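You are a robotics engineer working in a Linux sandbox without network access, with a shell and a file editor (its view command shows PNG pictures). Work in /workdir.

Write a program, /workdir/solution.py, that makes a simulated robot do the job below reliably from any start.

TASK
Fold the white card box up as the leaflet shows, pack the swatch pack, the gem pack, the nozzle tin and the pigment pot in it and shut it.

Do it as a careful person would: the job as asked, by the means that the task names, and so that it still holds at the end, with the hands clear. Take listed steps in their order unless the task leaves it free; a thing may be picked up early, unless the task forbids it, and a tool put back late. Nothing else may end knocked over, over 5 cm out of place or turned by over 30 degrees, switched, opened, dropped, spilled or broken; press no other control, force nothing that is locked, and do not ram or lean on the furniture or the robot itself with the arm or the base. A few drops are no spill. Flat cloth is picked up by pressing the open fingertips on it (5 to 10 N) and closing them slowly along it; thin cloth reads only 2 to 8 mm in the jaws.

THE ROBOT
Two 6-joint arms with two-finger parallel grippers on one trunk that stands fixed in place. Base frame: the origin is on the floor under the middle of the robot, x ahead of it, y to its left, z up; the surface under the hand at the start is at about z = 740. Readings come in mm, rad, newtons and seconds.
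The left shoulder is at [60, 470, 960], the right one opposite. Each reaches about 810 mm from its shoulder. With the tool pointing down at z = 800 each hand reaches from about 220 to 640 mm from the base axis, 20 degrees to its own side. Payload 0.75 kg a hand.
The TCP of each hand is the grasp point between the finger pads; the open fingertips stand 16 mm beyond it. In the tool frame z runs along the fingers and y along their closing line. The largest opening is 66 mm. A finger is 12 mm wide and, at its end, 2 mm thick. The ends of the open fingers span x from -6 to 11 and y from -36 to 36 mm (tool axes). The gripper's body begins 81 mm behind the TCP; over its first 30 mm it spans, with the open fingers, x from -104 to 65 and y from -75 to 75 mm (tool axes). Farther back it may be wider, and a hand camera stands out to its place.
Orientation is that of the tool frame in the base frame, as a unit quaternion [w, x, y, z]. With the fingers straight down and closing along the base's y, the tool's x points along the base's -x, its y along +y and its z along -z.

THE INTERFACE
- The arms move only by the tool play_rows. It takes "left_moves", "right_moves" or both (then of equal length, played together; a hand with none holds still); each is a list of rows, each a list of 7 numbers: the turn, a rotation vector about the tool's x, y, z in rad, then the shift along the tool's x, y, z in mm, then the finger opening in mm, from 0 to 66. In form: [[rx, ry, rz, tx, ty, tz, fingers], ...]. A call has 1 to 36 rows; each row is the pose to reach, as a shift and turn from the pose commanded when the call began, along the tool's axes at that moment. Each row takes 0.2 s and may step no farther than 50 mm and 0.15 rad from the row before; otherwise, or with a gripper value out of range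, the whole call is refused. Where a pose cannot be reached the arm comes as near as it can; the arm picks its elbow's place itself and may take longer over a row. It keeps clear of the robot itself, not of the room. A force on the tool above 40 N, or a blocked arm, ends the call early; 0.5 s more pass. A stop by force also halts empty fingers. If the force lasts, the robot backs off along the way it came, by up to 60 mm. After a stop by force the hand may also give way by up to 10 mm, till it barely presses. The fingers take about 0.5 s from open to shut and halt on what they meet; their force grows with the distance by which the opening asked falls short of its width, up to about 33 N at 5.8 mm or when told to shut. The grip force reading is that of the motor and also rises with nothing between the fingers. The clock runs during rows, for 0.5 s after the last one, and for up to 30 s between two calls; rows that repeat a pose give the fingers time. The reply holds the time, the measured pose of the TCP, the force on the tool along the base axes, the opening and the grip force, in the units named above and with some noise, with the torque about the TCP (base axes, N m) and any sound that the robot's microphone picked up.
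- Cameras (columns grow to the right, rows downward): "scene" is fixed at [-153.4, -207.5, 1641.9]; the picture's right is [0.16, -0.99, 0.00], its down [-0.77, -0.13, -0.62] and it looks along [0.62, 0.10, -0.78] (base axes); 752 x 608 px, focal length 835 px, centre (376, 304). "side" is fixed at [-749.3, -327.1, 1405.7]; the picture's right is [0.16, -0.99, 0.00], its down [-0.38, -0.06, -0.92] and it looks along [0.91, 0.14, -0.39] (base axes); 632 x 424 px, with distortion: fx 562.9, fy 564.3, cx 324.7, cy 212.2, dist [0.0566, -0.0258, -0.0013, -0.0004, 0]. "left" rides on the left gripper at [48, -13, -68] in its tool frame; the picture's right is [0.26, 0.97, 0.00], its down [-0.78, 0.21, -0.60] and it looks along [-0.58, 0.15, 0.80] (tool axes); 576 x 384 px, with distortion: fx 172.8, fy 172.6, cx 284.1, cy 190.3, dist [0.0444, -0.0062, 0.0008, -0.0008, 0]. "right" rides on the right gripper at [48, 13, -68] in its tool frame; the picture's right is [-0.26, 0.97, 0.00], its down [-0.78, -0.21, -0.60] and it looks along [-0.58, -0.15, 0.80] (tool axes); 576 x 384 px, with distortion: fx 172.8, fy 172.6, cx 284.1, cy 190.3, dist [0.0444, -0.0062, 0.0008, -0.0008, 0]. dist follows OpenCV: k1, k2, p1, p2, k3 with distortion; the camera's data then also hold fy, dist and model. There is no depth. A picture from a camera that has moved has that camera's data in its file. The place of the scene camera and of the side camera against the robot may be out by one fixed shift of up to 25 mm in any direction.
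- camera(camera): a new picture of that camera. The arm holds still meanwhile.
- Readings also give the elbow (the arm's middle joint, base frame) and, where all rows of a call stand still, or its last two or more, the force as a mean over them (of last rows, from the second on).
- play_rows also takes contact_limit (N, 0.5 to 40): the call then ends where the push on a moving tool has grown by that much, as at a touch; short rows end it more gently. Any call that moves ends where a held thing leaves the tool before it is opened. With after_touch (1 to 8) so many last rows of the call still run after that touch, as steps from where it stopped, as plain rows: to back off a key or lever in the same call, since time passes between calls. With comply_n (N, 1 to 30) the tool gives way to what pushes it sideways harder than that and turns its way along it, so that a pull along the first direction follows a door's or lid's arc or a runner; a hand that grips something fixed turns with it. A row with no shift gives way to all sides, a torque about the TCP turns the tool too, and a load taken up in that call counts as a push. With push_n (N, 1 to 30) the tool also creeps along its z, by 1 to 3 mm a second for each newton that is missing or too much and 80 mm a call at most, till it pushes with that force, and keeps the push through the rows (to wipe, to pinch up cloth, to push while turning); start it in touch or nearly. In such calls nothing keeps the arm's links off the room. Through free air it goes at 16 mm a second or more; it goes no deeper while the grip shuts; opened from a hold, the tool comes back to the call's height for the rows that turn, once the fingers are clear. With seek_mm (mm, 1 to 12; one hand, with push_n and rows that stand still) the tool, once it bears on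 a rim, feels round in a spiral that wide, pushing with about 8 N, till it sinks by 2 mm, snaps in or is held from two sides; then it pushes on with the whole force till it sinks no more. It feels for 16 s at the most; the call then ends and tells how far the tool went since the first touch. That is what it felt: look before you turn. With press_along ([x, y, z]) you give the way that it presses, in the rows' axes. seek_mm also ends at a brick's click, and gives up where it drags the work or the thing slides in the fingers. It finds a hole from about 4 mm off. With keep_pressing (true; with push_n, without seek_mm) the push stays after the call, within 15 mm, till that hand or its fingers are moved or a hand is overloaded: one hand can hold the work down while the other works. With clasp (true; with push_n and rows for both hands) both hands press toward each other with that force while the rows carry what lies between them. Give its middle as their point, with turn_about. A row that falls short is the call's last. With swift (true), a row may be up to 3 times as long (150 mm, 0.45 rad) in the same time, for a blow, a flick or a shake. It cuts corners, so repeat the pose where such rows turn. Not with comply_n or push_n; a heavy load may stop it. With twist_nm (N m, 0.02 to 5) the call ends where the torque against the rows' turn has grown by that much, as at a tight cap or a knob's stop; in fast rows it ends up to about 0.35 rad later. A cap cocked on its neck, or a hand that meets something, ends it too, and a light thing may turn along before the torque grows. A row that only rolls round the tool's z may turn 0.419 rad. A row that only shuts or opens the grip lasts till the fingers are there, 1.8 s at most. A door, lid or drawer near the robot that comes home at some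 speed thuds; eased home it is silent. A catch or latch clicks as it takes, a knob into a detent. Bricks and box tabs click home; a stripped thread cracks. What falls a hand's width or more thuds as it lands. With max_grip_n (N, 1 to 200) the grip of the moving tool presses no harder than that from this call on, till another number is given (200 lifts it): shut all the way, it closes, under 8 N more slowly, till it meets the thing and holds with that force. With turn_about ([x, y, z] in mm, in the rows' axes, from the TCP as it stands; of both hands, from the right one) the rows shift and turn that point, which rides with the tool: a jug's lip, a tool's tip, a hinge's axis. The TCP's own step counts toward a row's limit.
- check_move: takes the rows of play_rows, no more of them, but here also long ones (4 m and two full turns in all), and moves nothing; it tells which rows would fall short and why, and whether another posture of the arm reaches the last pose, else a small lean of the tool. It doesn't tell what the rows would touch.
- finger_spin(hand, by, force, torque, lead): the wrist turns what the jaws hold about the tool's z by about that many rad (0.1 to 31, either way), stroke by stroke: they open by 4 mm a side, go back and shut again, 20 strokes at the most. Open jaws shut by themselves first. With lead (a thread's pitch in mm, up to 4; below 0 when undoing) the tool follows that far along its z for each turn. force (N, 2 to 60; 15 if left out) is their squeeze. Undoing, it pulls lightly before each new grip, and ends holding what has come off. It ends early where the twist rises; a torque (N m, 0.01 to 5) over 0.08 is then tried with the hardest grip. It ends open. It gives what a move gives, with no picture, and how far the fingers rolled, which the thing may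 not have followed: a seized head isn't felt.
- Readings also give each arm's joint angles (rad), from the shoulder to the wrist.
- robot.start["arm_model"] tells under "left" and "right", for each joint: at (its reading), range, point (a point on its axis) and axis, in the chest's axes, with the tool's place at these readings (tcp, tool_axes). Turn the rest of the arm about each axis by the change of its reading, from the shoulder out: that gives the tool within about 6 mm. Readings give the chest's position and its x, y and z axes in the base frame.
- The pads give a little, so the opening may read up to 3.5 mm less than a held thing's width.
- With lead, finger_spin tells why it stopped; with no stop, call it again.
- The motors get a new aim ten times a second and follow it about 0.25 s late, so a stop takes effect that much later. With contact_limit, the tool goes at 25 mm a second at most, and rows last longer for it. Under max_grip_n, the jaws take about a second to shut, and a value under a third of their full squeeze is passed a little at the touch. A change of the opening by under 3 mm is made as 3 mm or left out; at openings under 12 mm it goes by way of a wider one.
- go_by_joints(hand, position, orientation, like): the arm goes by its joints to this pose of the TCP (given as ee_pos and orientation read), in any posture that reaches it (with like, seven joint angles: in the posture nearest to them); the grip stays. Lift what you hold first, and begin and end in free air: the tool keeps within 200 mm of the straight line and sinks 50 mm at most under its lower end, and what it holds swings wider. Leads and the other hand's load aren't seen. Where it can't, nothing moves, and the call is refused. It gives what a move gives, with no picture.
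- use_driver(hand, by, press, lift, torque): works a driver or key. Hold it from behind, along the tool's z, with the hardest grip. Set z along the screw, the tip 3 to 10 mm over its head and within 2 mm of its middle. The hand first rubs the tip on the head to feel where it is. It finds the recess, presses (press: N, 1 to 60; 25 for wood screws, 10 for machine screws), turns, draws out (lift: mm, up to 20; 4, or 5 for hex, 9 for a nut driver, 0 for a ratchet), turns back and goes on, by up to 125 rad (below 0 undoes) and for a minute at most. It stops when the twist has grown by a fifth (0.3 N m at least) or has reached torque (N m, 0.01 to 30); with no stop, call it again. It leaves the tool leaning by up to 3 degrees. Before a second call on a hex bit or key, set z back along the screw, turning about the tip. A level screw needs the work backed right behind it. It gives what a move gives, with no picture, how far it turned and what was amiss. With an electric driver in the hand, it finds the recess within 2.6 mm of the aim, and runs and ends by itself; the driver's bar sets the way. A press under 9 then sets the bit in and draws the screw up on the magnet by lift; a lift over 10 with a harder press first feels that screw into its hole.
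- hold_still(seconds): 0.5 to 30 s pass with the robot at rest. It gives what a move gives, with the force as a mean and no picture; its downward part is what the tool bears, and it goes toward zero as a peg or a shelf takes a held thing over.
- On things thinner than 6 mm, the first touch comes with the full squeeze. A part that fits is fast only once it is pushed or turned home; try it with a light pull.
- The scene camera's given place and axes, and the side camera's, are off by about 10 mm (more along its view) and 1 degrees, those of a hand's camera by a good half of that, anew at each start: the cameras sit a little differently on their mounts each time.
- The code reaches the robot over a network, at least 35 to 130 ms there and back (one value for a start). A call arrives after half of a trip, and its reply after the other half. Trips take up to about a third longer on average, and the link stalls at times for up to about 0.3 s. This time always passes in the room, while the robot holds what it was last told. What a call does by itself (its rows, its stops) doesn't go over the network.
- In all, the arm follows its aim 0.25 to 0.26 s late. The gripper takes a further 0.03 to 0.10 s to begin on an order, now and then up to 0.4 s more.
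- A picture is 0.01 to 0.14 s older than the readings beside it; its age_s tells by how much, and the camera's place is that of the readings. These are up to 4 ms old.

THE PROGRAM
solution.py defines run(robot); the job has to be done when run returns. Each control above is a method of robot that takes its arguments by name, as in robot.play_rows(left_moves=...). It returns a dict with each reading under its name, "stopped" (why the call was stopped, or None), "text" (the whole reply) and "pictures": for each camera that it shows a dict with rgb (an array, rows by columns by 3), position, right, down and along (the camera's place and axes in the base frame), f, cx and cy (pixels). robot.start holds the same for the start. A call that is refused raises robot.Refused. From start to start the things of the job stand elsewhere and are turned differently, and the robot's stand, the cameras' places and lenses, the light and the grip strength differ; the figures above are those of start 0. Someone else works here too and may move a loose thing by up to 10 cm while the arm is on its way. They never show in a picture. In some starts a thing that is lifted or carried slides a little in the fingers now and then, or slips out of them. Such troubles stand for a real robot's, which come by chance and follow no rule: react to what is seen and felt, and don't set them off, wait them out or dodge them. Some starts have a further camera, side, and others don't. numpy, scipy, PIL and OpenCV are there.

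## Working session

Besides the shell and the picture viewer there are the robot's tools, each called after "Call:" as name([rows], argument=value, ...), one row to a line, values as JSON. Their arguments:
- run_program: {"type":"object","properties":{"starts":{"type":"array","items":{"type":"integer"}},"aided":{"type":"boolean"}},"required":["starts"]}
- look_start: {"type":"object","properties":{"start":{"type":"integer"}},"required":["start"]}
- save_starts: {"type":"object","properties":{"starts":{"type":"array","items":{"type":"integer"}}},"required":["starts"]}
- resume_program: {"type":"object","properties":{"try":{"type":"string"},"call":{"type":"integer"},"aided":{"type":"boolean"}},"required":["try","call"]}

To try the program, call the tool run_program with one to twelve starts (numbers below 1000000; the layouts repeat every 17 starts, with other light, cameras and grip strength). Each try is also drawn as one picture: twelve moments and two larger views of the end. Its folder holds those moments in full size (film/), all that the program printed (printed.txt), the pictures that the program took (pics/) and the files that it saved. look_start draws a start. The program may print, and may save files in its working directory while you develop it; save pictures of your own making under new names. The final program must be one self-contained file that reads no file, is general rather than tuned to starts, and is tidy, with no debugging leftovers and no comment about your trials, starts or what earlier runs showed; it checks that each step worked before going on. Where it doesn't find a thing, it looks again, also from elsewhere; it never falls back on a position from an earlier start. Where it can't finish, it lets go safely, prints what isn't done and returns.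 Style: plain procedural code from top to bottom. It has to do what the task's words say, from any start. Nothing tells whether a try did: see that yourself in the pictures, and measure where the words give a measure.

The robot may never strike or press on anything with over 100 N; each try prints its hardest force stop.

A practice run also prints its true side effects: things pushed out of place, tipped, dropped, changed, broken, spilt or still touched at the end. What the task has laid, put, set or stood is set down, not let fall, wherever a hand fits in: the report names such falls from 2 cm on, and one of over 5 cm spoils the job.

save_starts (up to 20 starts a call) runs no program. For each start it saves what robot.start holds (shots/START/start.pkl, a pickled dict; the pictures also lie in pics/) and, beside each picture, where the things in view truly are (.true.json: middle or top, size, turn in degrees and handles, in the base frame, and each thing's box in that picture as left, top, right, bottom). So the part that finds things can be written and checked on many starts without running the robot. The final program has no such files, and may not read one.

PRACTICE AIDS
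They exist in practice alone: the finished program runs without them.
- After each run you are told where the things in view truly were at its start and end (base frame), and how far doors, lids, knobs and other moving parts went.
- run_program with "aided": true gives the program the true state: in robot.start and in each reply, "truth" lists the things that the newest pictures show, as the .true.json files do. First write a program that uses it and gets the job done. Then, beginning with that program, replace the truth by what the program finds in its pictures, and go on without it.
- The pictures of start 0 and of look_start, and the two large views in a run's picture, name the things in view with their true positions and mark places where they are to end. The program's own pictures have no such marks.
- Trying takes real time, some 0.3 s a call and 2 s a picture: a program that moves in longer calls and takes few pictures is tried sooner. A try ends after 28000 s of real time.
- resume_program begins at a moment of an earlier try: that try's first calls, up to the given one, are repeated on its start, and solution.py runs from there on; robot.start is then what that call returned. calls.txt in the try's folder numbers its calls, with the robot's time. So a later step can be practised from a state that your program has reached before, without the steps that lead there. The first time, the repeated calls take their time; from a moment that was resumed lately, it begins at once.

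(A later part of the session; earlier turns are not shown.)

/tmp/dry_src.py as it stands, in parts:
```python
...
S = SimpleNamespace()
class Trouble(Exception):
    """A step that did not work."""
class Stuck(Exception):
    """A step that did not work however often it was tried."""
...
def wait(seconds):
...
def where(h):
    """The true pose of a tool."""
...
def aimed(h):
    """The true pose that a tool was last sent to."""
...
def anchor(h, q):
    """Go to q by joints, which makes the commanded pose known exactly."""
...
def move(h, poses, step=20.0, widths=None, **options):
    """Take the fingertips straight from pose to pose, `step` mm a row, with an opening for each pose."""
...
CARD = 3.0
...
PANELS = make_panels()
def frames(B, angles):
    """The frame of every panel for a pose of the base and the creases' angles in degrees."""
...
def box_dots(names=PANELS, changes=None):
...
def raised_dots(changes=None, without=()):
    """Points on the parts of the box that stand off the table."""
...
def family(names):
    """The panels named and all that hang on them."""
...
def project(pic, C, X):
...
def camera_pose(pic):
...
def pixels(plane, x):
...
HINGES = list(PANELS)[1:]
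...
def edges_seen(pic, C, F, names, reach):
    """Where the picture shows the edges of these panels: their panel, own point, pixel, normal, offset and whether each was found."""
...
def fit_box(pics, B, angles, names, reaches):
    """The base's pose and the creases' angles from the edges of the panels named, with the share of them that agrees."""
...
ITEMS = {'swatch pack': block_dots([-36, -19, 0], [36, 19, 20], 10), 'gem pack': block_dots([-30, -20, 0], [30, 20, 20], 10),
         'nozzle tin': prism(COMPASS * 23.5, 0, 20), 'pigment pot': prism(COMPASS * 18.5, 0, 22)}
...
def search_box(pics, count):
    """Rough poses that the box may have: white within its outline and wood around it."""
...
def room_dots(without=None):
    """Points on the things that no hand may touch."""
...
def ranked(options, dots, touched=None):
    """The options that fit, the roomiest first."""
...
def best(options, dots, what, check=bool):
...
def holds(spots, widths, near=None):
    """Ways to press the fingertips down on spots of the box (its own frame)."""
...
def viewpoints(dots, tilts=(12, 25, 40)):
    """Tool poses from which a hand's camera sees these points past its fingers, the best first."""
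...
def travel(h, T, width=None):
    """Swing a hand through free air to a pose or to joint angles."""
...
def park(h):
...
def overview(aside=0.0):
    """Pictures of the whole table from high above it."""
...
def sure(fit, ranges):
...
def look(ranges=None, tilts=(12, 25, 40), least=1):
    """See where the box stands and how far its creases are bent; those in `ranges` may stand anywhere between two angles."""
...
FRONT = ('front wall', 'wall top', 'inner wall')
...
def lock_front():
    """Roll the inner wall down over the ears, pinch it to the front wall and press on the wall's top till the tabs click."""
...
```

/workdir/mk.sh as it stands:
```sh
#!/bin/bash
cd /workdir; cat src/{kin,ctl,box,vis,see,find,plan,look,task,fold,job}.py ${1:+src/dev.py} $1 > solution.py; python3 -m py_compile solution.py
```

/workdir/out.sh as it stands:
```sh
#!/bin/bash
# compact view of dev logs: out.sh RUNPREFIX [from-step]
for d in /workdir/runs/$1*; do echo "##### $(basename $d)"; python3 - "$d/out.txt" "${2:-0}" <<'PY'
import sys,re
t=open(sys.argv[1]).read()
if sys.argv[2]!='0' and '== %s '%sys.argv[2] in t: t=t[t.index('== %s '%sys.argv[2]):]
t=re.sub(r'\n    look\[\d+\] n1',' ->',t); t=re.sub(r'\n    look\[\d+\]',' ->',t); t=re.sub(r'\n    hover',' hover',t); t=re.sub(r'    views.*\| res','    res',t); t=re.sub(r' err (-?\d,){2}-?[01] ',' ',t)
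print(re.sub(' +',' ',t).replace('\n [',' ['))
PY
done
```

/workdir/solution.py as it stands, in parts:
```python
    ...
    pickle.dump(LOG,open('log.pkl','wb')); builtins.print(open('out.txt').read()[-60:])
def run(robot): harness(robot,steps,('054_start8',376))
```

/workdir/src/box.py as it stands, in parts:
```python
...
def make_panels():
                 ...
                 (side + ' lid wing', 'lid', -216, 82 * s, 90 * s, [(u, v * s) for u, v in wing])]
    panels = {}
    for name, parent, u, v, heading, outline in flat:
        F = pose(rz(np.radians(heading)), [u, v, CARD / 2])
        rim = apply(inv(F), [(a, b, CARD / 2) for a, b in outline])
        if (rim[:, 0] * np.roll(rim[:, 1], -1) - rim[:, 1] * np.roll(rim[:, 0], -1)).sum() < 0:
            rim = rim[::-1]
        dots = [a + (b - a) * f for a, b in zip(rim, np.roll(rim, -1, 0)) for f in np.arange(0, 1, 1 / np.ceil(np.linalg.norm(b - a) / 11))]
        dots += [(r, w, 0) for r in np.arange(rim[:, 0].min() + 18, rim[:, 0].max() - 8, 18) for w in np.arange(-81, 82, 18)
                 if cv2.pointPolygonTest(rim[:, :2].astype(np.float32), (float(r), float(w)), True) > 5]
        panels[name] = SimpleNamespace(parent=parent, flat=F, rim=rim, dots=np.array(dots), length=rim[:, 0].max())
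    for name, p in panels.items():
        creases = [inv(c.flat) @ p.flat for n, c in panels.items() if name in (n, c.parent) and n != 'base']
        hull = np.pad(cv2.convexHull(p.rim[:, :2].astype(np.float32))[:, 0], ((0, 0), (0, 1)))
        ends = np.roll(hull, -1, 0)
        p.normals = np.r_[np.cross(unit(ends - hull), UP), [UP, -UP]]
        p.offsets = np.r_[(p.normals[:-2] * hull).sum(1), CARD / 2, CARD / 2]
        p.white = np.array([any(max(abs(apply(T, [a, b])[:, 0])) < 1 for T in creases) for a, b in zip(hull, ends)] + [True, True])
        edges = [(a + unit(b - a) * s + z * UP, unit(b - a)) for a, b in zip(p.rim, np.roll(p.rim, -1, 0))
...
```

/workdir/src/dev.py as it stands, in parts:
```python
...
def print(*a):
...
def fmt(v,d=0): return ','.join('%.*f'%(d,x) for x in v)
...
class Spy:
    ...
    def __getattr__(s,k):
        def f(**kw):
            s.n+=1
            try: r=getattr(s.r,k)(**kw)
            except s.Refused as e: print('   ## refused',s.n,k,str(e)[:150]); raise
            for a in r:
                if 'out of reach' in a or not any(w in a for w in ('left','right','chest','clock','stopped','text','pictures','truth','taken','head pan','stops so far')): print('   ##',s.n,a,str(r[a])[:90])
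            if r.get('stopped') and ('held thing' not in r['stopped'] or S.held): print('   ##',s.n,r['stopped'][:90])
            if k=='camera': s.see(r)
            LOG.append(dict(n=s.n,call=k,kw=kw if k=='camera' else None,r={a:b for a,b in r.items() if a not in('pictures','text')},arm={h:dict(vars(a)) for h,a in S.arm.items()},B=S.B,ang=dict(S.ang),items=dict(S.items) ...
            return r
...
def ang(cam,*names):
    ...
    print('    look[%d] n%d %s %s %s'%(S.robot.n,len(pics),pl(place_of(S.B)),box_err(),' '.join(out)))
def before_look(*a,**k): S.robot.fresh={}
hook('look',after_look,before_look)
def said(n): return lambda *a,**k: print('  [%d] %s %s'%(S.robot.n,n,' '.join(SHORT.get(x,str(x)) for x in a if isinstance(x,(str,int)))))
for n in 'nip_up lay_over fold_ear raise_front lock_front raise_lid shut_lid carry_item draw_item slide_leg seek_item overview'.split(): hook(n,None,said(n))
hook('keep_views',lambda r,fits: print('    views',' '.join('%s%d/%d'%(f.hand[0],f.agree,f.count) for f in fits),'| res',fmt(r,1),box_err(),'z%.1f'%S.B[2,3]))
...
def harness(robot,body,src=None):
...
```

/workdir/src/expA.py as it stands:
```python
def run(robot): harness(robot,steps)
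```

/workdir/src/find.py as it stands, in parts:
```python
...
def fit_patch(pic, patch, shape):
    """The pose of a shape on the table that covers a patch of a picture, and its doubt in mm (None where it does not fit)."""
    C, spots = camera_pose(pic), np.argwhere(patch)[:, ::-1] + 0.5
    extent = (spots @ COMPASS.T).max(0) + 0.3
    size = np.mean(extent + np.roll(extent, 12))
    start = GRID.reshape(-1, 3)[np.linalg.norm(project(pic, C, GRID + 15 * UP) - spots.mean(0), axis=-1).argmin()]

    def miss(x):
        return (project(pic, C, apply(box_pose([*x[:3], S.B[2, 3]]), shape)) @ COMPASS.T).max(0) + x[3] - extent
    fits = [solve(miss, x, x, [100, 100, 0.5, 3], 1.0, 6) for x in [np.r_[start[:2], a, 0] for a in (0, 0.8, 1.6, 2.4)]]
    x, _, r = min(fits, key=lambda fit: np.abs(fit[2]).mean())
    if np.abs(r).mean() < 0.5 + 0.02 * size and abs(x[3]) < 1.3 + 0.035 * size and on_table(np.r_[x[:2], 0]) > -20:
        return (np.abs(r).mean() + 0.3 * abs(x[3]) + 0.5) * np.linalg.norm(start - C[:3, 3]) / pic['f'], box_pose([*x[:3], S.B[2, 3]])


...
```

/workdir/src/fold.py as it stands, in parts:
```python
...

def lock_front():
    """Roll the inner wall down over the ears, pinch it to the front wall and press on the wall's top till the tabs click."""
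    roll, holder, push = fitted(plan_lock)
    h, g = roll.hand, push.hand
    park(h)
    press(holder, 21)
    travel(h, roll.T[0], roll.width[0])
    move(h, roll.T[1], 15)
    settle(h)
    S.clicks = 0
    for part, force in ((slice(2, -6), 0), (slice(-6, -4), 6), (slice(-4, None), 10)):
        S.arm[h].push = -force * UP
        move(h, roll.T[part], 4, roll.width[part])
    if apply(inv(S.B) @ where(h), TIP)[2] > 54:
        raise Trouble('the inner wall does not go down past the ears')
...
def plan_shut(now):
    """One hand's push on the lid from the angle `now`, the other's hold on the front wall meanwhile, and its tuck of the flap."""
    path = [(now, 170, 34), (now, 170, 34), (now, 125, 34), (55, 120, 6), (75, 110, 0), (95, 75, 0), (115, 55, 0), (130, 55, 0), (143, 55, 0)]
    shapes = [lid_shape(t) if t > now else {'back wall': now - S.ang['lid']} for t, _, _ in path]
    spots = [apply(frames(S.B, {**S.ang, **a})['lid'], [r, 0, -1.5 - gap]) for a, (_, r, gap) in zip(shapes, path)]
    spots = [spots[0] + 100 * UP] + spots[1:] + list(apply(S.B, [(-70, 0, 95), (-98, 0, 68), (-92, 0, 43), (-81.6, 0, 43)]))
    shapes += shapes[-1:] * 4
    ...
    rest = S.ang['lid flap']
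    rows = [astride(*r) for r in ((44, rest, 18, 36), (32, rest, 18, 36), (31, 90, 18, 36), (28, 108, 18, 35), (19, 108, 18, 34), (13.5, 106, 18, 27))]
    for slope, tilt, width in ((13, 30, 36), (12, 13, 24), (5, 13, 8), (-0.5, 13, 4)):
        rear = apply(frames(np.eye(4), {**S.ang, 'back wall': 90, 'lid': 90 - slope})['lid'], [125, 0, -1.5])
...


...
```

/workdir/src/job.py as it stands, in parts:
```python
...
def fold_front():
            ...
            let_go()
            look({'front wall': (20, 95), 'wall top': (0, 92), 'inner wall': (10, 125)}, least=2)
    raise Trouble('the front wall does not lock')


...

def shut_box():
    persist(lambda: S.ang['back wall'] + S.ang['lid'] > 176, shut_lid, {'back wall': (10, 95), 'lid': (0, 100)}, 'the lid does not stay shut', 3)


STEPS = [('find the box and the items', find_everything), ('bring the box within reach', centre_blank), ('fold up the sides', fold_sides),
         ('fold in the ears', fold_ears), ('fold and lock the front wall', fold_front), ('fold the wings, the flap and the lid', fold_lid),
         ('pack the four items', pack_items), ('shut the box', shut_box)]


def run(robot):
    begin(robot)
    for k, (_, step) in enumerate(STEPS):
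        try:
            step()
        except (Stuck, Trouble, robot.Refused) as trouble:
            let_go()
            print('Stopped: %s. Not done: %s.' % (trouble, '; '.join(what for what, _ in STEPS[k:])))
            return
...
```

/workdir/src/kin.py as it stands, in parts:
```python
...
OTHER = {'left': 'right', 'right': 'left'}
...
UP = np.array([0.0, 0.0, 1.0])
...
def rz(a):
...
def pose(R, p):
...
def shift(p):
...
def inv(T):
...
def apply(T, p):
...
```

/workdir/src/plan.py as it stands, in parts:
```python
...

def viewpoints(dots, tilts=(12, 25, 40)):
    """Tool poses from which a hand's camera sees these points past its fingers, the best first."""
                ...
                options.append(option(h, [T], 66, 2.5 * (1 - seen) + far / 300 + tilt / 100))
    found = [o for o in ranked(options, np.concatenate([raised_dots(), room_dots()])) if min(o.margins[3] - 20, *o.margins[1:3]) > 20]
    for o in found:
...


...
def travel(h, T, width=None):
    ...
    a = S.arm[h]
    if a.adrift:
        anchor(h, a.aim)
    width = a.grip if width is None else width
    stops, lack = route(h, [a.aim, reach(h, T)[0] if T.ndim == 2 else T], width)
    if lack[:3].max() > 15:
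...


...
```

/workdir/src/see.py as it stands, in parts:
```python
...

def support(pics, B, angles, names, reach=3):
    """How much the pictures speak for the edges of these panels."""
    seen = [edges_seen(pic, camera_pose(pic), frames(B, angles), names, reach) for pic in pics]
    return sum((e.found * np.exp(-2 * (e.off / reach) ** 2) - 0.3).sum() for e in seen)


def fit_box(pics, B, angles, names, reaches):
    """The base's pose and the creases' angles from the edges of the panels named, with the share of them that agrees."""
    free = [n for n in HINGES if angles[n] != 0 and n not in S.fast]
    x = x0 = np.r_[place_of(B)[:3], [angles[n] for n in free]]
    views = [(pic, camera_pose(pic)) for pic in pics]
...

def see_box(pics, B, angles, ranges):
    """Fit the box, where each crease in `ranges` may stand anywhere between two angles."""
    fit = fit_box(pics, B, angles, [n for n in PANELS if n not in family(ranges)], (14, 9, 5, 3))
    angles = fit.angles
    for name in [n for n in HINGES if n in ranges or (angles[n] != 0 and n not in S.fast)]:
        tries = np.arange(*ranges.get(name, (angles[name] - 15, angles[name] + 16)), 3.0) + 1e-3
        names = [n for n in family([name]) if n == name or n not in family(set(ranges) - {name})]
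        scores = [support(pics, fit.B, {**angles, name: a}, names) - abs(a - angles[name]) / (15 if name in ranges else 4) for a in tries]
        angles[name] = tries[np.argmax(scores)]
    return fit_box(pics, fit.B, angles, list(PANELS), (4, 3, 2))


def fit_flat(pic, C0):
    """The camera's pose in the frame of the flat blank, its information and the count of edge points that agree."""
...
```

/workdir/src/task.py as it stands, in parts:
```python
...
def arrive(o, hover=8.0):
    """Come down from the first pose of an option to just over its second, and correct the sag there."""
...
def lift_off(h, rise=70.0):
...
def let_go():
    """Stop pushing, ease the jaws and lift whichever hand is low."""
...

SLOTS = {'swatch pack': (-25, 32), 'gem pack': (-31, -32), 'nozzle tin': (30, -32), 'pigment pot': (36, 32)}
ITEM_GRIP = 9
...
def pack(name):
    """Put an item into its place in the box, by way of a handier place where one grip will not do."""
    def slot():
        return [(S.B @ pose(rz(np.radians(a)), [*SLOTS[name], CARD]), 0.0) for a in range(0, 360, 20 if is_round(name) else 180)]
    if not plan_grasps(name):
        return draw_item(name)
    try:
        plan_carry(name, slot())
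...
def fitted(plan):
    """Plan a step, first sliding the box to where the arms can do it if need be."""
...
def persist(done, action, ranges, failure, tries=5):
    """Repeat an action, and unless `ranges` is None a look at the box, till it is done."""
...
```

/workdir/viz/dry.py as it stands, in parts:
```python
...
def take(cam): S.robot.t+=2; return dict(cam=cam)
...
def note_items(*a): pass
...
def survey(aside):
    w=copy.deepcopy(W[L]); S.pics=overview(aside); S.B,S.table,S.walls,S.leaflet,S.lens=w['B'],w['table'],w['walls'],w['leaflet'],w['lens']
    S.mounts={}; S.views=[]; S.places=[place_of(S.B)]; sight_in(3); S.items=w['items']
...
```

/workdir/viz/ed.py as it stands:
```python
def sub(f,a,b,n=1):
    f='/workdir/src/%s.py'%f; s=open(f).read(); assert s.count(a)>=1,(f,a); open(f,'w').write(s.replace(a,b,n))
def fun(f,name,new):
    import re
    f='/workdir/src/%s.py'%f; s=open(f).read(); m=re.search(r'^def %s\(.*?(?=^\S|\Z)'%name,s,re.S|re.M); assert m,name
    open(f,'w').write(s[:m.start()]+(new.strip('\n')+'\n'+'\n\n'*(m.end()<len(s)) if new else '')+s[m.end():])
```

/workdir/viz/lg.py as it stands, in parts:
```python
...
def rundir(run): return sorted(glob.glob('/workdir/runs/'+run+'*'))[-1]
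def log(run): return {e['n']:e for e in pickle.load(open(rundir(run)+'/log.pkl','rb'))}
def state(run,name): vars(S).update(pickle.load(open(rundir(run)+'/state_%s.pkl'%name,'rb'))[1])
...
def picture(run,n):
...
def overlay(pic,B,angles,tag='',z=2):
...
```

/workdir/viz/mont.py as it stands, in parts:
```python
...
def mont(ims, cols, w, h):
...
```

```bash
cd /workdir && python3 - <<'E'
exec(open('/workdir/viz/ed.py').read())
sub('find','''    x, _, r = min(fits, key=lambda fit: np.abs(fit[2]).mean())
    if np.abs(r).mean() < 0.5 + 0.02 * size and abs''','''    x, _, r = min(fits, key=lambda fit: np.abs(fit[2]).mean())
    if np.abs(np.sort(r)[:18]).mean() < 0.4 + 0.016 * size and r.max() < 2 + 0.2 * size and abs''')
sub('plan','''    if a.adrift:
        anchor(h, a.aim)
''','''    if a.adrift:
        with suppress(S.robot.Refused):
            anchor(h, a.aim)
''')
sub('kin','import re\n','import re\nfrom contextlib import suppress\n')
sub('task',"SLOTS = {'swatch pack': (-25, 32), 'gem pack': (-31, -32), 'nozzle tin': (30, -32), 'pigment pot': (36, 32)}","SLOTS = {'swatch pack': (-27, 32), 'gem pack': (-32, -32), 'nozzle tin': (29, -32), 'pigment pot': (35, 32)}")
sub('task','''    def slot():
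        return [(S.B @ pose(rz(np.radians(a)), [*SLOTS[name], CARD]), 0.0)''','''    def slot():
        u, v = SLOTS[name]
        behind = [apply(inv(S.B) @ S.items[n], ITEMS[n])[:, 0].max() for n in S.packed if SLOTS[n][1] == v]
        u = min(max([u] + [end + ITEMS[name][:, 0].max() + 6 for end in behind]), u + 6)
        return [(S.B @ pose(rz(np.radians(a)), [u, v, CARD]), 0.0)''')
sub('fold','((13, 30, 36), (12, 13, 24), (5, 13, 8), (-0.5, 13, 4))','((13, 30, 36), (12, 16, 48), (6, 10, 48), (0, 10, 48))')
s=open('/workdir/src/fold.py').read()
open('/workdir/src/fold.py','w').write(s+'''

def press_lid():
    """Press the tucked lid down by its front edge, feeling its height, till it lies flush with the walls."""
    spot = apply(inv(S.B) @ frames(S.B, S.ang)['lid'], [128, 0, -CARD / 2])
    o = fitted(lambda: best(holds([spot + [0, v, 0] for v in (0, -20, 20)], [0]), room_dots(), 'press the lid down'))
    h, flush = o.hand, o.T[1][2, 3] - spot[2] + PANELS['back wall'].length + CARD
    park(OTHER[h])
    travel(h, o.T[0], 0)
    arrive(o)
    for _ in range(7):
        over = where(h)[2, 3] - flush
        if over > 0 and aimed(h)[2, 3] > flush - 22:
            move(h, shift(-min(over + 1.5, 14) * UP) @ aimed(h), 2.5)
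    wait(2)
    S.ang['lid'] = 180 - S.ang['back wall']
    lift_off(h, 90)
''')
fun('job','shut_box','''
def shut_box():
    def closing():
        return S.ang['back wall'] + S.ang['lid']
    ranges = {'back wall': (10, 95), 'lid': (0, 102)}
    for _ in range(3):
        persist(lambda: closing() > 164, shut_lid, ranges, 'the flap does not stay tucked in', 3)
        try:
            press_lid()
        except (Trouble, S.robot.Refused) as trouble:
            print('Trying again:', trouble)
            let_go()
        look(ranges, (25, 40), 2)
        if closing() > 177.5:
            return
    raise Trouble('the lid does not stay shut')
''')
sub('dev','raise_lid shut_lid','raise_lid shut_lid press_lid')
E
head -12 src/kin.py; python3 /tmp/t2.py | head -7 | cut -c1-100; cat > src/expB.py <<'E'
def run(robot): harness(robot,steps,('058_start8',655))
E
./mk.sh src/expB.py; python3 viz/dry.py 8
```

```text
import re
from contextlib import suppress
import cv2
import numpy as np
from itertools import product
from types import SimpleNamespace
from scipy.ndimage import map_coordinates
from scipy.sparse.csgraph import dijkstra
from scipy.spatial import cKDTree
from scipy.spatial.transform import Rotation as Rot

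# ---------------------------------------------------------------- geometry and arm model
[542, 558, 574, 595, 616, 635]
542 {'swatch pack': ['339,251,740'], 'gem pack': [], 'nozzle tin': ['523,299,740', '526,300,740'], '
558 {'swatch pack': ['339,251,740'], 'gem pack': [], 'nozzle tin': ['525,300,740'], 'pigment pot': [
574 {'swatch pack': ['338,250,740'], 'gem pack': [], 'nozzle tin': ['523,299,740', '525,300,740'], '
595 {'swatch pack': [], 'gem pack': ['426,398,740'], 'nozzle tin': ['526,301,740'], 'pigment pot': [
616 {'swatch pack': [], 'gem pack': [], 'nozzle tin': ['524,300,740', '525,300,740'], 'pigment pot':
635 {'swatch pack': [], 'gem pack': [], 'nozzle tin': [], 'pigment pot': ['619,282,740']}
L8 451,-26,92 cpu 20 sim 1473 calls 603: |find_ever |centre_bl gem>428,398 slide>402,5,92 |fold_side |fold_ears |fold_fron |fold_lid |pack_item swa>box gem>box noz>box pig>box |shut_box
```

Call:
resume_program(try="058_start8", call=655, aided=true)

```text
start 8: the program ran to its end; ended at 1675 s after 201 calls; force stops 0; side effects: none; picture: runs/059_start8/film.png
truly, at the start (base frame, mm): white card box middle [451.0, -26.0, 741.0], turned -178.0 degrees; swatch pack middle [340.0, 253.0, 750.0], turned -175.0 degrees; white card box inside top [451.0, -28.0, 743.0], turned -178.0 degrees; gem pack middle [545.0, 210.0, 750.0], turned -103.0 degrees; nozzle tin middle [527.0, 305.0, 750.0], turned 120.0 degrees; pigment pot middle [620.0, 288.0, 751.0], turned -149.0 degrees; white card box right side middle [338.0, -31.0, 741.0], turned to -0.0 degrees (shut 90.0, open 0.0); white card box right back ear middle [343.0, -133.0, 741.0], turned to 0.0 degrees (shut 90.0, open 0.0); white card box right front ear middle [334.0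, 72.0, 741.0], turned to -0.0 degrees (shut 90.0, open 0.0); white card box back wall middle [456.0, -129.0, 741.0], turned to -0.0 degrees (shut 90.0, open 0.0); white card box front wall middle [447.0, 77.0, 741.0], turned to -0.0 degrees (shut 90.0, open 0.0); white card box wall top middle [446.0, 107.0, 741.0], turned to -0.0 degrees (shut 90.0, open 0.0); white card box inner wall middle [445.0, 137.0, 741.0], turned to -0.0 degrees (shut 90.0, open 0.0); white card box right lid wing middle [358.0, -234.0, 741.0], turned to 0.0 degrees (shut 90.0, open 0.0); white card box left side middle [564.0, -21.0, 741.0], turned to -0.0 degrees (shut 90.0, open 0.0); white card box lid middle [460.0, -227.0, 741.0], turned to 0.0 degrees (shut 90.0, open 0.0)
truly, at the end (base frame, mm): white card box middle [419.0, 23.0, 741.0], turned 180.0 degrees; swatch pack middle [386.0, -1.0, 753.0], turned -90.0 degrees; white card box inside top [419.0, 21.0, 743.0], turned 180.0 degrees; gem pack middle [451.0, -10.0, 753.0], turned -91.0 degrees; pigment pot middle [385.0, 60.0, 754.0], turned -63.0 degrees; white card box wall top middle [419.0, 97.0, 795.0], turned to 83.6 degrees (shut 90.0, open 0.0); white card box lid middle [419.0, 16.0, 793.0], turned to 93.5 degrees (shut 90.0, open 0.0); white card box lid flap middle [419.0, 88.0, 770.0], turned to 86.3 degrees (shut 90.0, open 0.0); white card box inner wall middle [419.0, 93.0, 769.0], turned to 95.6 degrees (shut 90.0, open 0.0); white card box front wall middle [419.0, 100.0, 768.0], turned to 89.5 degrees (shut 90.0, open 0.0); white card box right front ear middle [361.0, 97.0, 768.0], turned to 89.6 degrees (shut 90.0, open 0.0); white card box right lid wing middle [336.0, 19.0, 773.0], turned to 89.4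 degrees (shut 90.0, open 0.0); white card box right side middle [332.0, 23.0, 768.0], turned to 89.5 degrees (shut 90.0, open 0.0); white card box left front ear middle [476.0, 97.0, 768.0], turned to 89.6 degrees (shut 90.0, open 0.0); white card box left lid wing middle [500.0, 19.0, 773.0], turned to 91.5 degrees (shut 90.0, open 0.0); white card box left side middle [505.0, 23.0, 768.0], turned to 89.5 degrees (shut 90.0, open 0.0)
truly, parts that move: white card box right side turns from 90 (shut) to 0 (open) degrees: -0 at the start, -0 to 89.5 on the way, 89.5 at the end; white card box right back ear turns from 90 (shut) to 0 (open) degrees: 0 at the start, 0 to 90.3 on the way, 89.5 at the end; white card box right front ear turns from 90 (shut) to 0 (open) degrees: -0 at the start, -0 to 93.5 on the way, 89.6 at the end; white card box back wall turns from 90 (shut) to 0 (open) degrees: -0 at the start, -0.6 to 90.5 on the way, 87.7 at the end; white card box front wall turns from 90 (shut) to 0 (open) degrees: -0 at the start, -0 to 90.9 on the way, 89.5 at the end; white card box wall top turns from 90 (shut) to 0 (open) degrees: -0 at the start, -0 to 85.2 on the way, 83.6 at the end; white card box inner wall turns from 90 (shut) to 0 (open) degrees: -0 at the start, -0 to 124.5 on the way, 95.6 at the end; white card box right lid wing turns from 90 (shut) to 0 (open) degrees: 0 at the start, 0 to 155.5 on the way, 89.4 at the end
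ox:1886 < steps:1988 < harness:2007
== fail call 856 t 1675
```

```bash
cd /workdir && ./out.sh 059 | cut -c1-1500 | head -20; python3 viz/lg.py 059_start8 678 712 left | cut -c1-120
```

```text
##### 059_start8
from ('058_start8', 655) step 8 [655] shut_lid -> n3 416,5,88 S+=89/89 S-=89/89 F+=89/90 F-=89/90 B+=86/89 B-=86/90 fw=90/90 top=86/84 in=93/96 bw=85/88 lid=81/92 W+=89/90 W-=92/92 flap=87/88 [699] press_lid -> n3 414,4,88 B+=85/90 B-=81/90 bw=87/88 lid=36/93 W+=78/89 W-=101/92 flap=107/87 [715] shut_lid 
Trying again: the box is not where it was -> 416,4,88 B-=78/90 bw=87/88 lid=90/93 W+=78/89 W-=101/92 flap=107/87 [721] press_lid -> n3 414,4,88 B+=85/90 B-=81/90 bw=88/88 lid=37/93 W+=75/89 W-=101/92 flap=107/87 [736] shut_lid -> 417,10,88 bw=88/nan lid=67/93 W+=75/89 W-=116/92 [778] shut_lid -> 417,15,89 bw=88/nan lid=67/94 W+=74/89 W-=116/92 [817] shut_lid -> 416,19,89 bw=88/nan lid=65/94 W+=73/89 W-=116/92
FAIL Stuck('the flap does not stay tucked in') persist:1474 < shut_box:1886 < steps:1988 < harness:2007
== fail call 856 t 1675

678 shut_lid<persist<shut_ |l 50,1,78 miss -3.8,0.8,4.8 F 4,5,4 w29.0/30 f3 
679 move<shut_lid<persist |l 56,-0,79 miss -4.3,-0.4,4.1 F 3,4,2 w34.5/36 f0 
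680 shut_lid<persist<shut_ |l 56,-0,79 miss -4.2,-0.4,3.8 F 3,4,1 w34.5/36 f0 
681 move<shut_lid<persist |l 64,-0,80 miss -4.2,-0.3,4.1 F 3,4,1 w48.5/48 f1 
682 shut_lid<persist<shut_ |l 64,-0,80 miss -4.2,-0.3,4.0 F 4,4,2 w48.2/48 f0 
683 move<shut_lid<persist |l 68,-1,67 miss -3.5,-0.7,2.1 F 5,6,1 w48.0/48 f0 
684 shut_lid<persist<shut_ |l 68,-1,67 miss -3.7,-0.7,1.9 F 4,5,1 w48.0/48 f0 
685 move<shut_lid<persist |l 70,1,54 miss -2.0,0.6,2.0 F -1,0,3 w48.2/48 f0 
686 wait<shut_lid<persist< |l 71,1,52 miss -1.4,0.7,0.5 F -1,0,2 w48.2/48 f0 
687 move<shut_lid<persist |l 71,1,52 miss -1.3,0.7,0.1 F 0,0,2 w48.2/48 f0 
688 move<lift_off<shut_lid |l 71,-1,58 miss -0.9,-0.7,0.2 F -1,0,-4 w48.0/48 f0 
689 move<lift_off<shut_lid |l 71,-2,143 miss -1.3,-1.6,1.1 F -0,-0,-3 w48.0/48 f0 
690 move<lift_off<shut_lid |l 71,-2,144 miss -1.3,-1.8,2.2 F 0,1,-3 w48.0/48 f0 
691 move<lift_off<shut_lid |l 70,-2,145 miss -1.8,-2.3,3.2 F 0,-0,-3 w48.0/48 f0 
692 swing<travel<park<look |l 70,-3,148 miss -2.1,-3.0,5.9 F -1,-1,-2 w48.0/48 f0 
693 swing<travel<look |l 32,19,226 miss -1.3,-0.6,1.7 F 1,1,-3 w66.0/66 f0 
694 camera left
695 swing<travel<park<look |l 364,119,328 miss -3.0,-2.3,-1.1 F -2,-4,2 w66.0/66 f0 
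696 swing<travel<look |l 366,121,327 miss -1.6,-0.8,-2.0 F -2,-3,2 w66.0/66 f0 
697 camera right
698 swing<travel<look |l 366,121,327 miss -1.3,-0.4,-2.1 F -1,-4,0 w66.0/66 f0 
699 camera right
700 swing<travel<park<pres |l 360,122,327 miss -0.8,0.2,-2.3 F -2,-3,1 w66.0/66 f0 
701 swing<travel<press_lid |l 41,18,159 miss 1.9,0.8,2.8 F 5,5,0 w0.0/0 f18 
702 move<arrive<press_lid |l 39,18,97 miss -0.6,0.7,2.6 F -0,-2,2 w0.0/0 f18 
703 move<press_lid<shut_bo |l 38,18,82 miss -1.1,0.7,1.6 F -0,-1,2 w0.0/0 f18 
704 move<press_lid<shut_bo |l 38,18,69 miss -1.3,0.8,2.3 F -0,-1,2 w0.0/0 f18 
705 move<press_lid<shut_bo |l 37,17,56 miss -2.1,-0.1,2.9 F -0,-0,3 w0.0/0 f17 
706 wait<press_lid<shut_bo |l 38,17,55 miss -1.9,-0.0,1.9 F -1,-1,3 w0.0/0 f17 
707 move<lift_off<press_li |l 37,17,60 miss -2.7,0.7,1.4 F 0,0,-2 w0.0/0 f18 
708 move<lift_off<press_li |l 37,17,144 miss -2.8,0.5,1.4 F 1,1,-3 w0.0/0 f17 
709 swing<travel<park<look |l 360,120,327 miss -1.0,-2.3,-2.0 F -2,-4,2 w0.0/0 f17 
710 swing<travel<look |l 360,121,327 miss -0.8,-1.1,-2.0 F -1,-4,1 w0.0/0 f18 
711 camera right
712 swing<travel<look |l 361,121,327 miss -0.3,-0.7,-2.2 F -1,-3,0 w0.0/0 f18 
```

```bash
cd /workdir; cat > /tmp/t3.py <<'E'
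exec(open('/workdir/viz/lg.py').read().split("if __name__")[0])
state('059_start8','7'); L=log('059_start8')
ns=[n for n in L if L[n]['call']=='camera' and 693<n<716]; print(ns)
ims=[]
for n in ns:
    pic=picture('059_start8',n); A={**L[690]['ang'],'back wall':87.7,'lid':93,'right lid wing':89.4,'left lid wing':91.5,'lid flap':86.3,'right back ear':89.5,'left back ear':89.5}
    B=L[700]['B']; im=overlay(pic,B,A,str(n),3); c=(project(pic,camera_pose(pic),B[:3,3]+30*UP)*3).astype(int)
    ims.append(cv2.getRectSubPix(im,(720,560),(float(c[0]),float(c[1]))))
cv2.imwrite('/workdir/viz/a.png',mont(ims,3,560,436))
E
python3 /tmp/t3.py
```

```text
[694, 697, 699, 711, 713, 715]
```

View /workdir/viz/a.png

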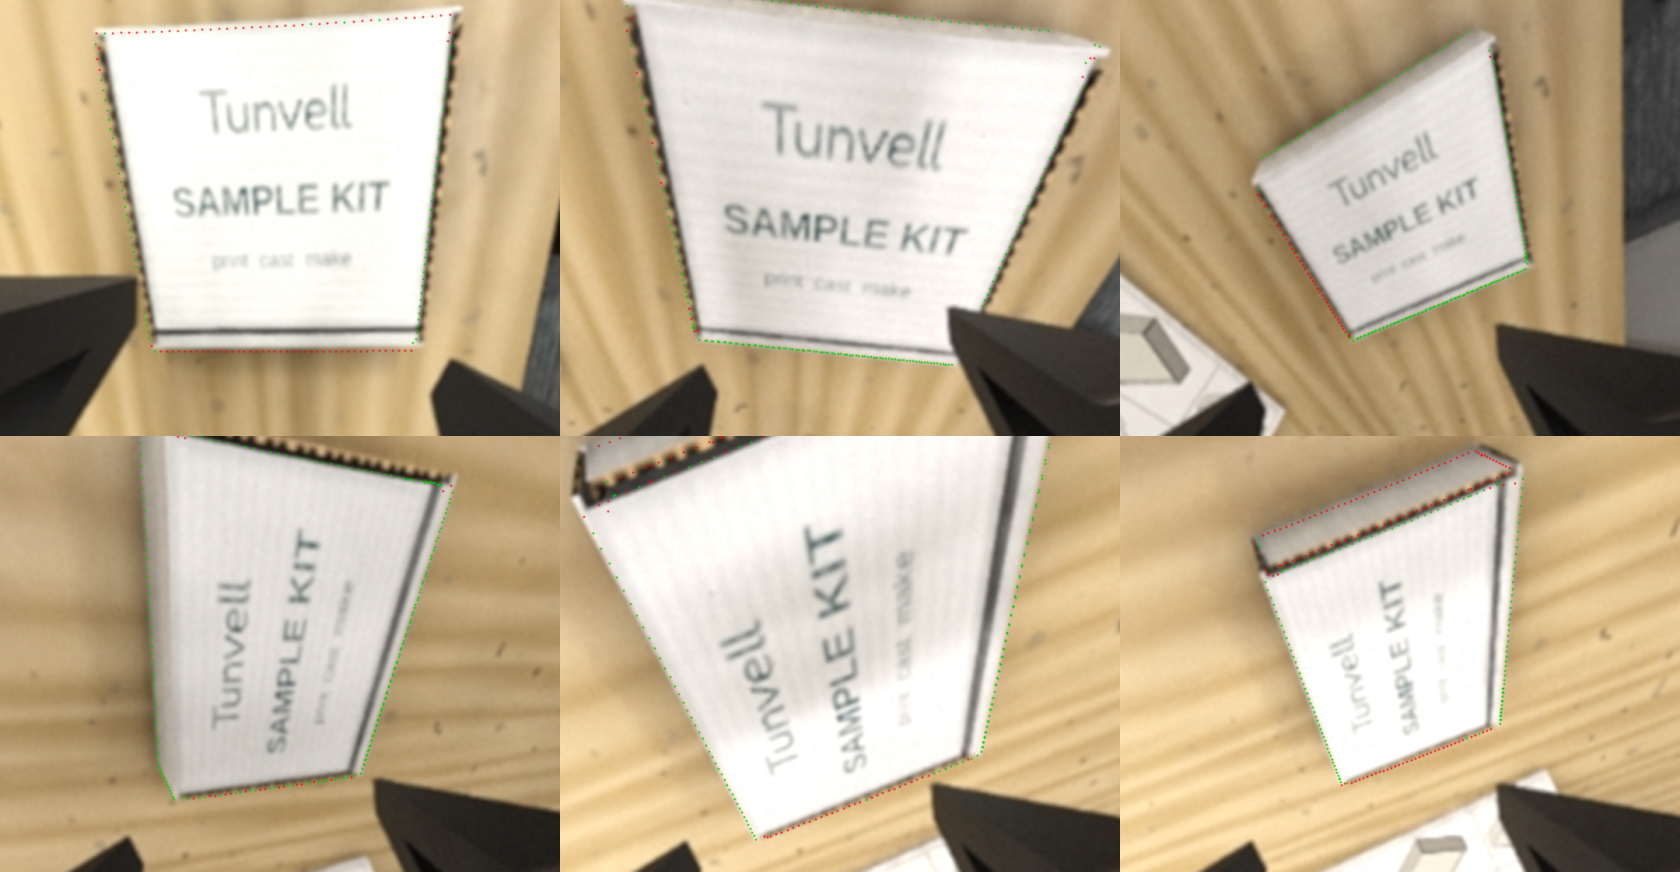

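```bash
cd /workdir && python3 - <<'E'
exec(open('/workdir/viz/ed.py').read())
sub('box','''        dots += [(r, w, 0) for r''','''        face = [(r, w, 0) for r''')
sub('box','''                 if cv2.pointPolygonTest''','''                if cv2.pointPolygonTest''')
sub('box','dots=np.array(dots),','face=np.reshape(face, (-1, 3)), dots=np.array(dots + face),')
fun('see','support','''
def support(pics, B, angles, names, reach=3):
    """How much the pictures speak for these panels: their edges are found, and no wood or colour shows within them."""
    F, score = frames(B, angles), 0
    face = np.concatenate([apply(F[n], PANELS[n].face) for n in names])
    for pic in pics:
        e, at = edges_seen(pic, camera_pose(pic), F, names, reach), project(pic, camera_pose(pic), face)
        score += (e.found * np.exp(-2 * (e.off / reach) ** 2) - 0.3).sum() - 2 * (pixels(pic['warm'] * pic['open'], at) > 0.1).sum()
    return score
''')
fun('see','see_box','''
def see_box(pics, B, angles, ranges):
    """Fit the box, where each crease in `ranges` may stand anywhere between two angles."""
    fit = fit_box(pics, B, angles, [n for n in PANELS if n not in family(ranges)], (14, 9, 5, 3))
    angles = fit.angles
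    for name in [n for n in HINGES if n in ranges or (angles[n] != 0 and n not in S.fast)]:
        tries = np.arange(*ranges.get(name, (angles[name] - 15, angles[name] + 16)), 3.0) + 1e-3
        unknown = family([n for n in ranges if HINGES.index(n) > HINGES.index(name)])
        names = [n for n in (PANELS if name in ranges else family([name])) if n not in unknown]
        scores = [support(pics, fit.B, {**angles, name: a}, names) - abs(a - angles[name]) / (8 if name in ranges else 1.5) for a in tries]
        angles[name] = tries[np.argmax(scores)]
    return fit_box(pics, fit.B, angles, list(PANELS), (4, 3, 2))
''')
sub('dev',"def before_look(*a,**k): S.robot.fresh={}","def before_look(ranges=None,*a,**k): S.robot.fresh={}; S.ranges=ranges or {}")
sub('dev',"packed=set(S.packed),by","packed=set(S.packed),ranges=getattr(S,'ranges',None),by")
E
cat > viz/tlook.py <<'E'
# re-run see_box on the looks of runs: tlook.py RUN[:a-b] ...
exec(open('/workdir/viz/lg.py').read().split("if __name__")[0])
import time
SHORT={'right side':'S+','left side':'S-','right front ear':'F+','left front ear':'F-','right back ear':'B+','left back ear':'B-','front wall':'fw','wall top':'top','inner wall':'in','back wall':'bw','lid':'lid','right lid wing':'W+','left lid wing':'W-','lid flap':'flap'}
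LONG={v:k for k,v in SHORT.items()}
def looks(run):
    L=log(run); out=[]; cur=[]
    for n in sorted(L):
        e=L[n]
        if 'look' in e['by'] or 'overview' in e['by']:
            if e['call']=='camera' and e['by'][-2]=='look': cur.append(n)
        elif cur: out.append(cur); cur=[]
    return L,out+[cur]*bool(cur)
def guess(e):
    by=e['by']; a=e['ang']
    return {'back wall': (10, 95), 'lid': (0, 102)} if len(e.get('packed',()))==4 else {}
for arg in sys.argv[1:]:
    run,_,span=arg.partition(':'); a,b=map(int,(span or '0-9999').split('-'))
    f=sorted(glob.glob(rundir(run)+'/state_[0-9].pkl'))[-1]; state(run,f[-5]); L,ls=looks(run)
    for ns in [x for x in ls if a<=x[0]<=b]:
        pics=[picture(run,n) for n in ns]; at(L[ns[0]]); ranges=L[ns[0]].get('ranges') or guess(L[ns[0]])
        T={t['name'].replace('white card box ',''):t for n in ns for t in L[n]['r'].get('truth') or []}
        t0=time.time(); fit=see_box(pics,S.B,S.ang,ranges)
        print(run,ns,'%.0fs share %.2f sure %d'%(time.time()-t0,fit.share,sure(fit,ranges)),' '.join('%s=%.0f>%.0f/%.0f'%(s,S.ang[n],fit.angles[n],T.get(n,{}).get('now',np.nan)) for n,s in SHORT.items() if n in ranges or abs(fit.angles[n]-T.get(n,{}).get('now',np.nan))>4))
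E
python3 viz/tlook.py 059_start8:0-740 058_start8
```

```text
059_start8 [694, 697, 699] 4s share 0.79 sure 0 bw=88>85/88 lid=92>93/92 W+=89>78/90
059_start8 [711, 713, 715] 4s share 0.73 sure 1 B+=86>85/90 B-=86>81/90 bw=85>88/88 lid=95>94/93
059_start8 [721] 2s share 0.88 sure 1 B-=81>85/90 bw=87>87/88 lid=36>93/93 W+=78>78/89 W-=101>101/92 flap=107>107/87
059_start8 [732, 734, 736] 4s share 0.76 sure 1 B+=86>85/90 B-=78>82/90 bw=87>88/88 lid=93>94/93 W+=78>83/89 W-=101>101/92 flap=107>107/87
058_start8 [414] 0s share 0.93 sure 1 
058_start8 [439] 0s share 0.94 sure 1 
058_start8 [452] 0s share 0.95 sure 1 
058_start8 [477] 0s share 0.91 sure 1 
058_start8 [492] 0s share 0.90 sure 1 
058_start8 [516] 0s share 0.92 sure 1 
058_start8 [538] 0s share 0.86 sure 1 
058_start8 [592] 0s share 0.88 sure 1 
058_start8 [613] 0s share 0.92 sure 1 
058_start8 [632] 0s share 0.91 sure 1 
058_start8 [654] 0s share 0.91 sure 1 
058_start8 [694] 1s share 0.81 sure 1 bw=88>88/nan lid=92>88/88
```

```bash
cd /workdir && sed -i 's/closing() > 177.5/closing() > 176.5/' src/job.py && cat > /tmp/t4.py <<'E'
sys_argv=None
exec(open('/workdir/viz/tlook.py').read().split("for arg in sys.argv")[0])
state('058_start8','7')
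pic=picture('058_start8',654); R={'back wall': (10, 95), 'lid': (0, 102)}
fit=see_box([pic],S.B,{**S.ang,'back wall':88,'lid':92,'lid flap':87},R); print(fit.share,fit.angles['back wall'],fit.angles['lid'])
state('054_start8','4'); L,ls=looks('054_start8')
for ns in [x for x in ls if x[0]>400][:3]:
    pics=[picture('054_start8',n) for n in ns]; at(L[ns[0]]); R={'front wall': (20, 95), 'wall top': (0, 92), 'inner wall': (10, 125)}
    T={t['name'].replace('white card box ',''):t for n in ns for t in L[n]['r'].get('truth') or []}
    fit=see_box(pics,S.B,S.ang,R); print(ns,round(fit.share,2),' '.join('%s=%.0f>%.0f/%.0f'%(s,S.ang[n],fit.angles[n],T.get(n,{}).get('now',np.nan)) for n,s in SHORT.items() if n in R or abs(fit.angles[n]-T.get(n,{}).get('now',np.nan))>4))
E
python3 /tmp/t4.py; python3 viz/tlook.py 054_start18:150-430 054_start8:150-380 | cut -c1-150; ./mk.sh src/expA.py
```

```text
0.7447698744769874 94.03902766911493 84.001
[414, 416] 0.6 fw=55>45/53 top=33>-0/48 in=68>93/24
[457, 459] 0.87 F-=94>94/88 fw=55>57/53 top=33>21/48 in=68>82/60
[487, 489] 0.89 fw=58>54/53 top=15>42/45 in=73>62/60
054_start18 [179] 0s share 0.96 sure 1 
054_start18 [198] 0s share 0.70 sure 1 S+=49>64/74
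054_start18 [215] 0s share 0.84 sure 1 
054_start18 [229] 0s share 0.61 sure 1 S+=89>90/82
054_start18 [255] 0s share 0.73 sure 1 
054_start18 [269] 0s share 0.75 sure 1 
054_start18 [282] 0s share 0.75 sure 1 
054_start18 [302] 0s share 0.92 sure 1 
054_start18 [321] 0s share 0.92 sure 1 
054_start18 [339] 0s share 0.91 sure 1 
054_start18 [361] 0s share 0.85 sure 1 
054_start18 [379, 381] 1s share 0.68 sure 1 B-=85>81/-2
054_start18 [401, 403, 405] 1s share 0.63 sure 1 B-=85>85/-2
054_start18 [425, 427] 1s share 0.71 sure 1 B-=85>85/-2
054_start8 [157] 0s share 0.89 sure 1 
054_start8 [177] 0s share 0.85 sure 1 
054_start8 [201] 0s share 0.94 sure 1 
054_start8 [217] 0s share 0.95 sure 1 
054_start8 [233] 0s share 0.93 sure 1 
054_start8 [256] 0s share 0.93 sure 1 
054_start8 [275] 0s share 0.93 sure 1 
054_start8 [294] 0s share 0.93 sure 1 
054_start8 [312] 0s share 0.92 sure 1 
054_start8 [330] 0s share 0.92 sure 1 in=20>21/16
054_start8 [350] 1s share 0.93 sure 1 
054_start8 [363] 0s share 0.90 sure 1 
054_start8 [376] 0s share 0.95 sure 1 S+=83>86/82 in=16>15/19
```

```bash
cd /workdir && python3 - <<'E'
exec(open('/workdir/viz/ed.py').read())
sub('see','''        unknown = family([n for n in ranges if HINGES.index(n) > HINGES.index(name)])
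        names = [n for n in (PANELS if name in ranges else family([name])) if n not in unknown]
''','''        names = [n for n in family([name]) if n == name or n not in family(set(ranges) - {name})]
''')
sub('see','(8 if name in ranges else 1.5)','(12 if name in ranges else 3)')
fun('look','look','''
def look(ranges=None, shapes=({},), tilts=(12, 25, 40), least=1):
    """See where the box stands and how its creases are bent: about as in one of the shapes, those in `ranges` anywhere between two angles."""
    def likeliest(poses):
        fits = [see_box(pics, B, {**S.ang, **shape}, ranges) for B in poses for shape in shapes]
        return max(fits, key=lambda fit: support(pics, fit.B, fit.angles, list(PANELS)))
    ranges, pics = ranges or {}, []
    options = viewpoints(np.concatenate([box_dots()[::5]] + [box_dots([n]) for n in ranges]), tilts, shapes)
    for count in (1, 2, 3):
        if options:
            o = min(options, key=lambda o: o.score + 0.12 * np.abs(o.q - S.arm[o.hand].aim).sum())
            park(OTHER[o.hand])
            travel(o.hand, o.q, 66)
            pics.append(take(o.hand))
            options = [p for p in options if np.linalg.norm(p.eye - o.eye) > 110]
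            if count >= least or not options:
                fit = likeliest([S.B])
                if sure(fit, ranges):
                    break
    if not pics or fit.share < 0.5:
        pics += overview()
        fit = likeliest([S.B] + search_box(pics, 6))
        if fit.share < 0.4:
            raise Trouble('the box is not to be seen')
    moved = fit.B @ inv(S.B)
    S.items.update({name: moved @ S.items[name] for name in S.packed})
    S.B, S.ang = fit.B, fit.angles
    note_items(pics, [name for name in ITEMS if name not in S.packed])
    return pics
''')
sub('plan','def viewpoints(dots, tilts=(12, 25, 40)):','def viewpoints(dots, tilts, shapes=({},)):')
sub('plan','''ranked(options, np.concatenate([raised_dots(), room_dots()])) if min(o.margins[3]''','''ranked(options, np.concatenate([*map(raised_dots, shapes), room_dots()])) if min(o.margins[3]''')
sub('job',"""look({'front wall': (20, 95), 'wall top': (0, 92), 'inner wall': (10, 125)}, least=2)""","""look(None, [dict(zip(FRONT, a)) for a in ((50, 5, 22), (52, 45, 25), (52, 15, 60), (52, 40, 62), (88, 55, 118))], least=2)""")
fun('job','shut_box','''
def shut_box():
    sprung = [{'back wall': a, 'lid': b, 'lid flap': S.ang['lid flap']} for a, b in ((25, 2), (45, 20), (55, 45), (72, 55), (86, 70))]
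    for _ in range(6):
        tucked = S.ang['back wall'] + S.ang['lid'] > 164
        attempt(press_lid if tucked else shut_lid)
        look(None, sprung + [{'back wall': 88, 'lid': 91, 'lid flap': 87}], (25, 40), 2)
        if tucked and S.ang['back wall'] + S.ang['lid'] > 176.5:
            return
    raise Stuck('the lid does not stay shut')
''')
sub('job','''        try:
            lock_front()
            return look()
        except (Trouble, S.robot.Refused) as trouble:
            print('Trying again:', trouble)
            let_go()
            look(None''','''        if attempt(lock_front):
            return look()
        look(None''')
sub('job',"raise Trouble('the front wall does not lock')","raise Stuck('the front wall does not lock')")
fun('task','persist','''
def attempt(action):
    """Whether an action ran to its end; if not, the hands let go."""
    try:
        action()
        S.trusted = False
        return True
    except (Trouble, S.robot.Refused) as trouble:
        print('Trying again:', trouble)
        let_go()
        return False


def persist(done, action, ranges, failure, tries=5):
    """Repeat an action, and unless it worked and `ranges` is None a look at the box, till it is done."""
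    for _ in range(tries):
        if done():
            return
        if not attempt(action) or ranges is not None:
            look(ranges)
    if not done():
        raise Stuck(failure)
''')
E
cat > /tmp/t4.py <<'E'
exec(open('/workdir/viz/tlook.py').read().split("for arg in sys.argv")[0])
def tryit(run,ns,shapes,names):
    L=log(run); pics=[picture(run,n) for n in ns]; at(L[ns[0]]); t0=time.time()
    T={t['name'].replace('white card box ',''):t for n in ns for t in L[n]['r'].get('truth') or []}
    fits=[see_box(pics,S.B,{**S.ang,**s},{}) for s in shapes]
    print(ns,'%.0fs'%(time.time()-t0),'true',fmt([T.get(n,{}).get('now',np.nan) for n in names]),' | '.join('%s:%.0f(%.2f)'%(fmt([f.angles[n] for n in names]),support(pics,f.B,f.angles,list(PANELS)),f.share) for f in fits))
state('058_start8','7')
sh=[{'back wall': a, 'lid': b, 'lid flap': 62} for a, b in ((25, 2), (45, 20), (55, 45), (72, 55), (86, 70))]+[{'back wall': 88, 'lid': 91, 'lid flap': 87}]
for r,ns in (('058_start8',[654]),('058_start8',[694]),('059_start8',[694,697]),('059_start8',[711,713]),('059_start8',[721])): tryit(r,ns,sh,['back wall','lid'])
state('054_start8','4')
sh=[dict(zip(FRONT, a)) for a in ((50, 5, 22), (52, 45, 25), (52, 15, 60), (52, 40, 62), (88, 55, 118))]
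for ns in ([414,416],[457,459],[487,489]): tryit('054_start8',ns,sh,FRONT)
E
python3 /tmp/t4.py
```

```text
[654] 3s true 23,-1 24,-2:181(0.91) | 30,23:75(0.65) | 39,32:22(0.57) | 86,60:-66(0.37) | 99,80:93(0.69) | 92,85:68(0.76)
[694] 2s true nan,88 25,2:55(0.64) | 45,20:54(0.62) | 46,45:54(0.63) | 79,63:-54(0.30) | 88,88:126(0.85) | 88,88:130(0.84)
[694, 697] 4s true 88,92 22,2:51(0.66) | 30,20:45(0.62) | 36,31:50(0.62) | 86,87:195(0.63) | 98,87:115(0.65) | 85,94:156(0.55)
[711, 713] 5s true 88,93 40,2:-265(0.44) | 59,35:-254(0.28) | 77,51:-160(0.25) | 87,42:-83(0.43) | 88,87:236(0.77) | 88,86:244(0.78)
[721] 3s true 88,93 40,2:-166(0.41) | 61,29:-130(0.56) | 65,43:-115(0.35) | 74,40:-29(0.47) | 101,79:163(0.85) | 87,90:149(0.84)
[414, 416] 5s true 53,48,24 56,22,24:273(0.73) | 54,45,26:379(0.84) | 58,13,54:359(0.82) | 56,23,46:357(0.82) | 96,57,117:229(0.70)
[457, 459] 5s true 53,48,60 59,7,39:220(0.64) | 54,43,37:294(0.71) | 57,28,59:288(0.82) | 55,42,65:322(0.89) | 103,55,118:170(0.64)
[487, 489] 5s true 53,45,60 58,7,39:217(0.64) | 54,43,31:306(0.76) | 56,29,57:285(0.76) | 54,41,64:356(0.89) | 100,55,118:165(0.63)
```

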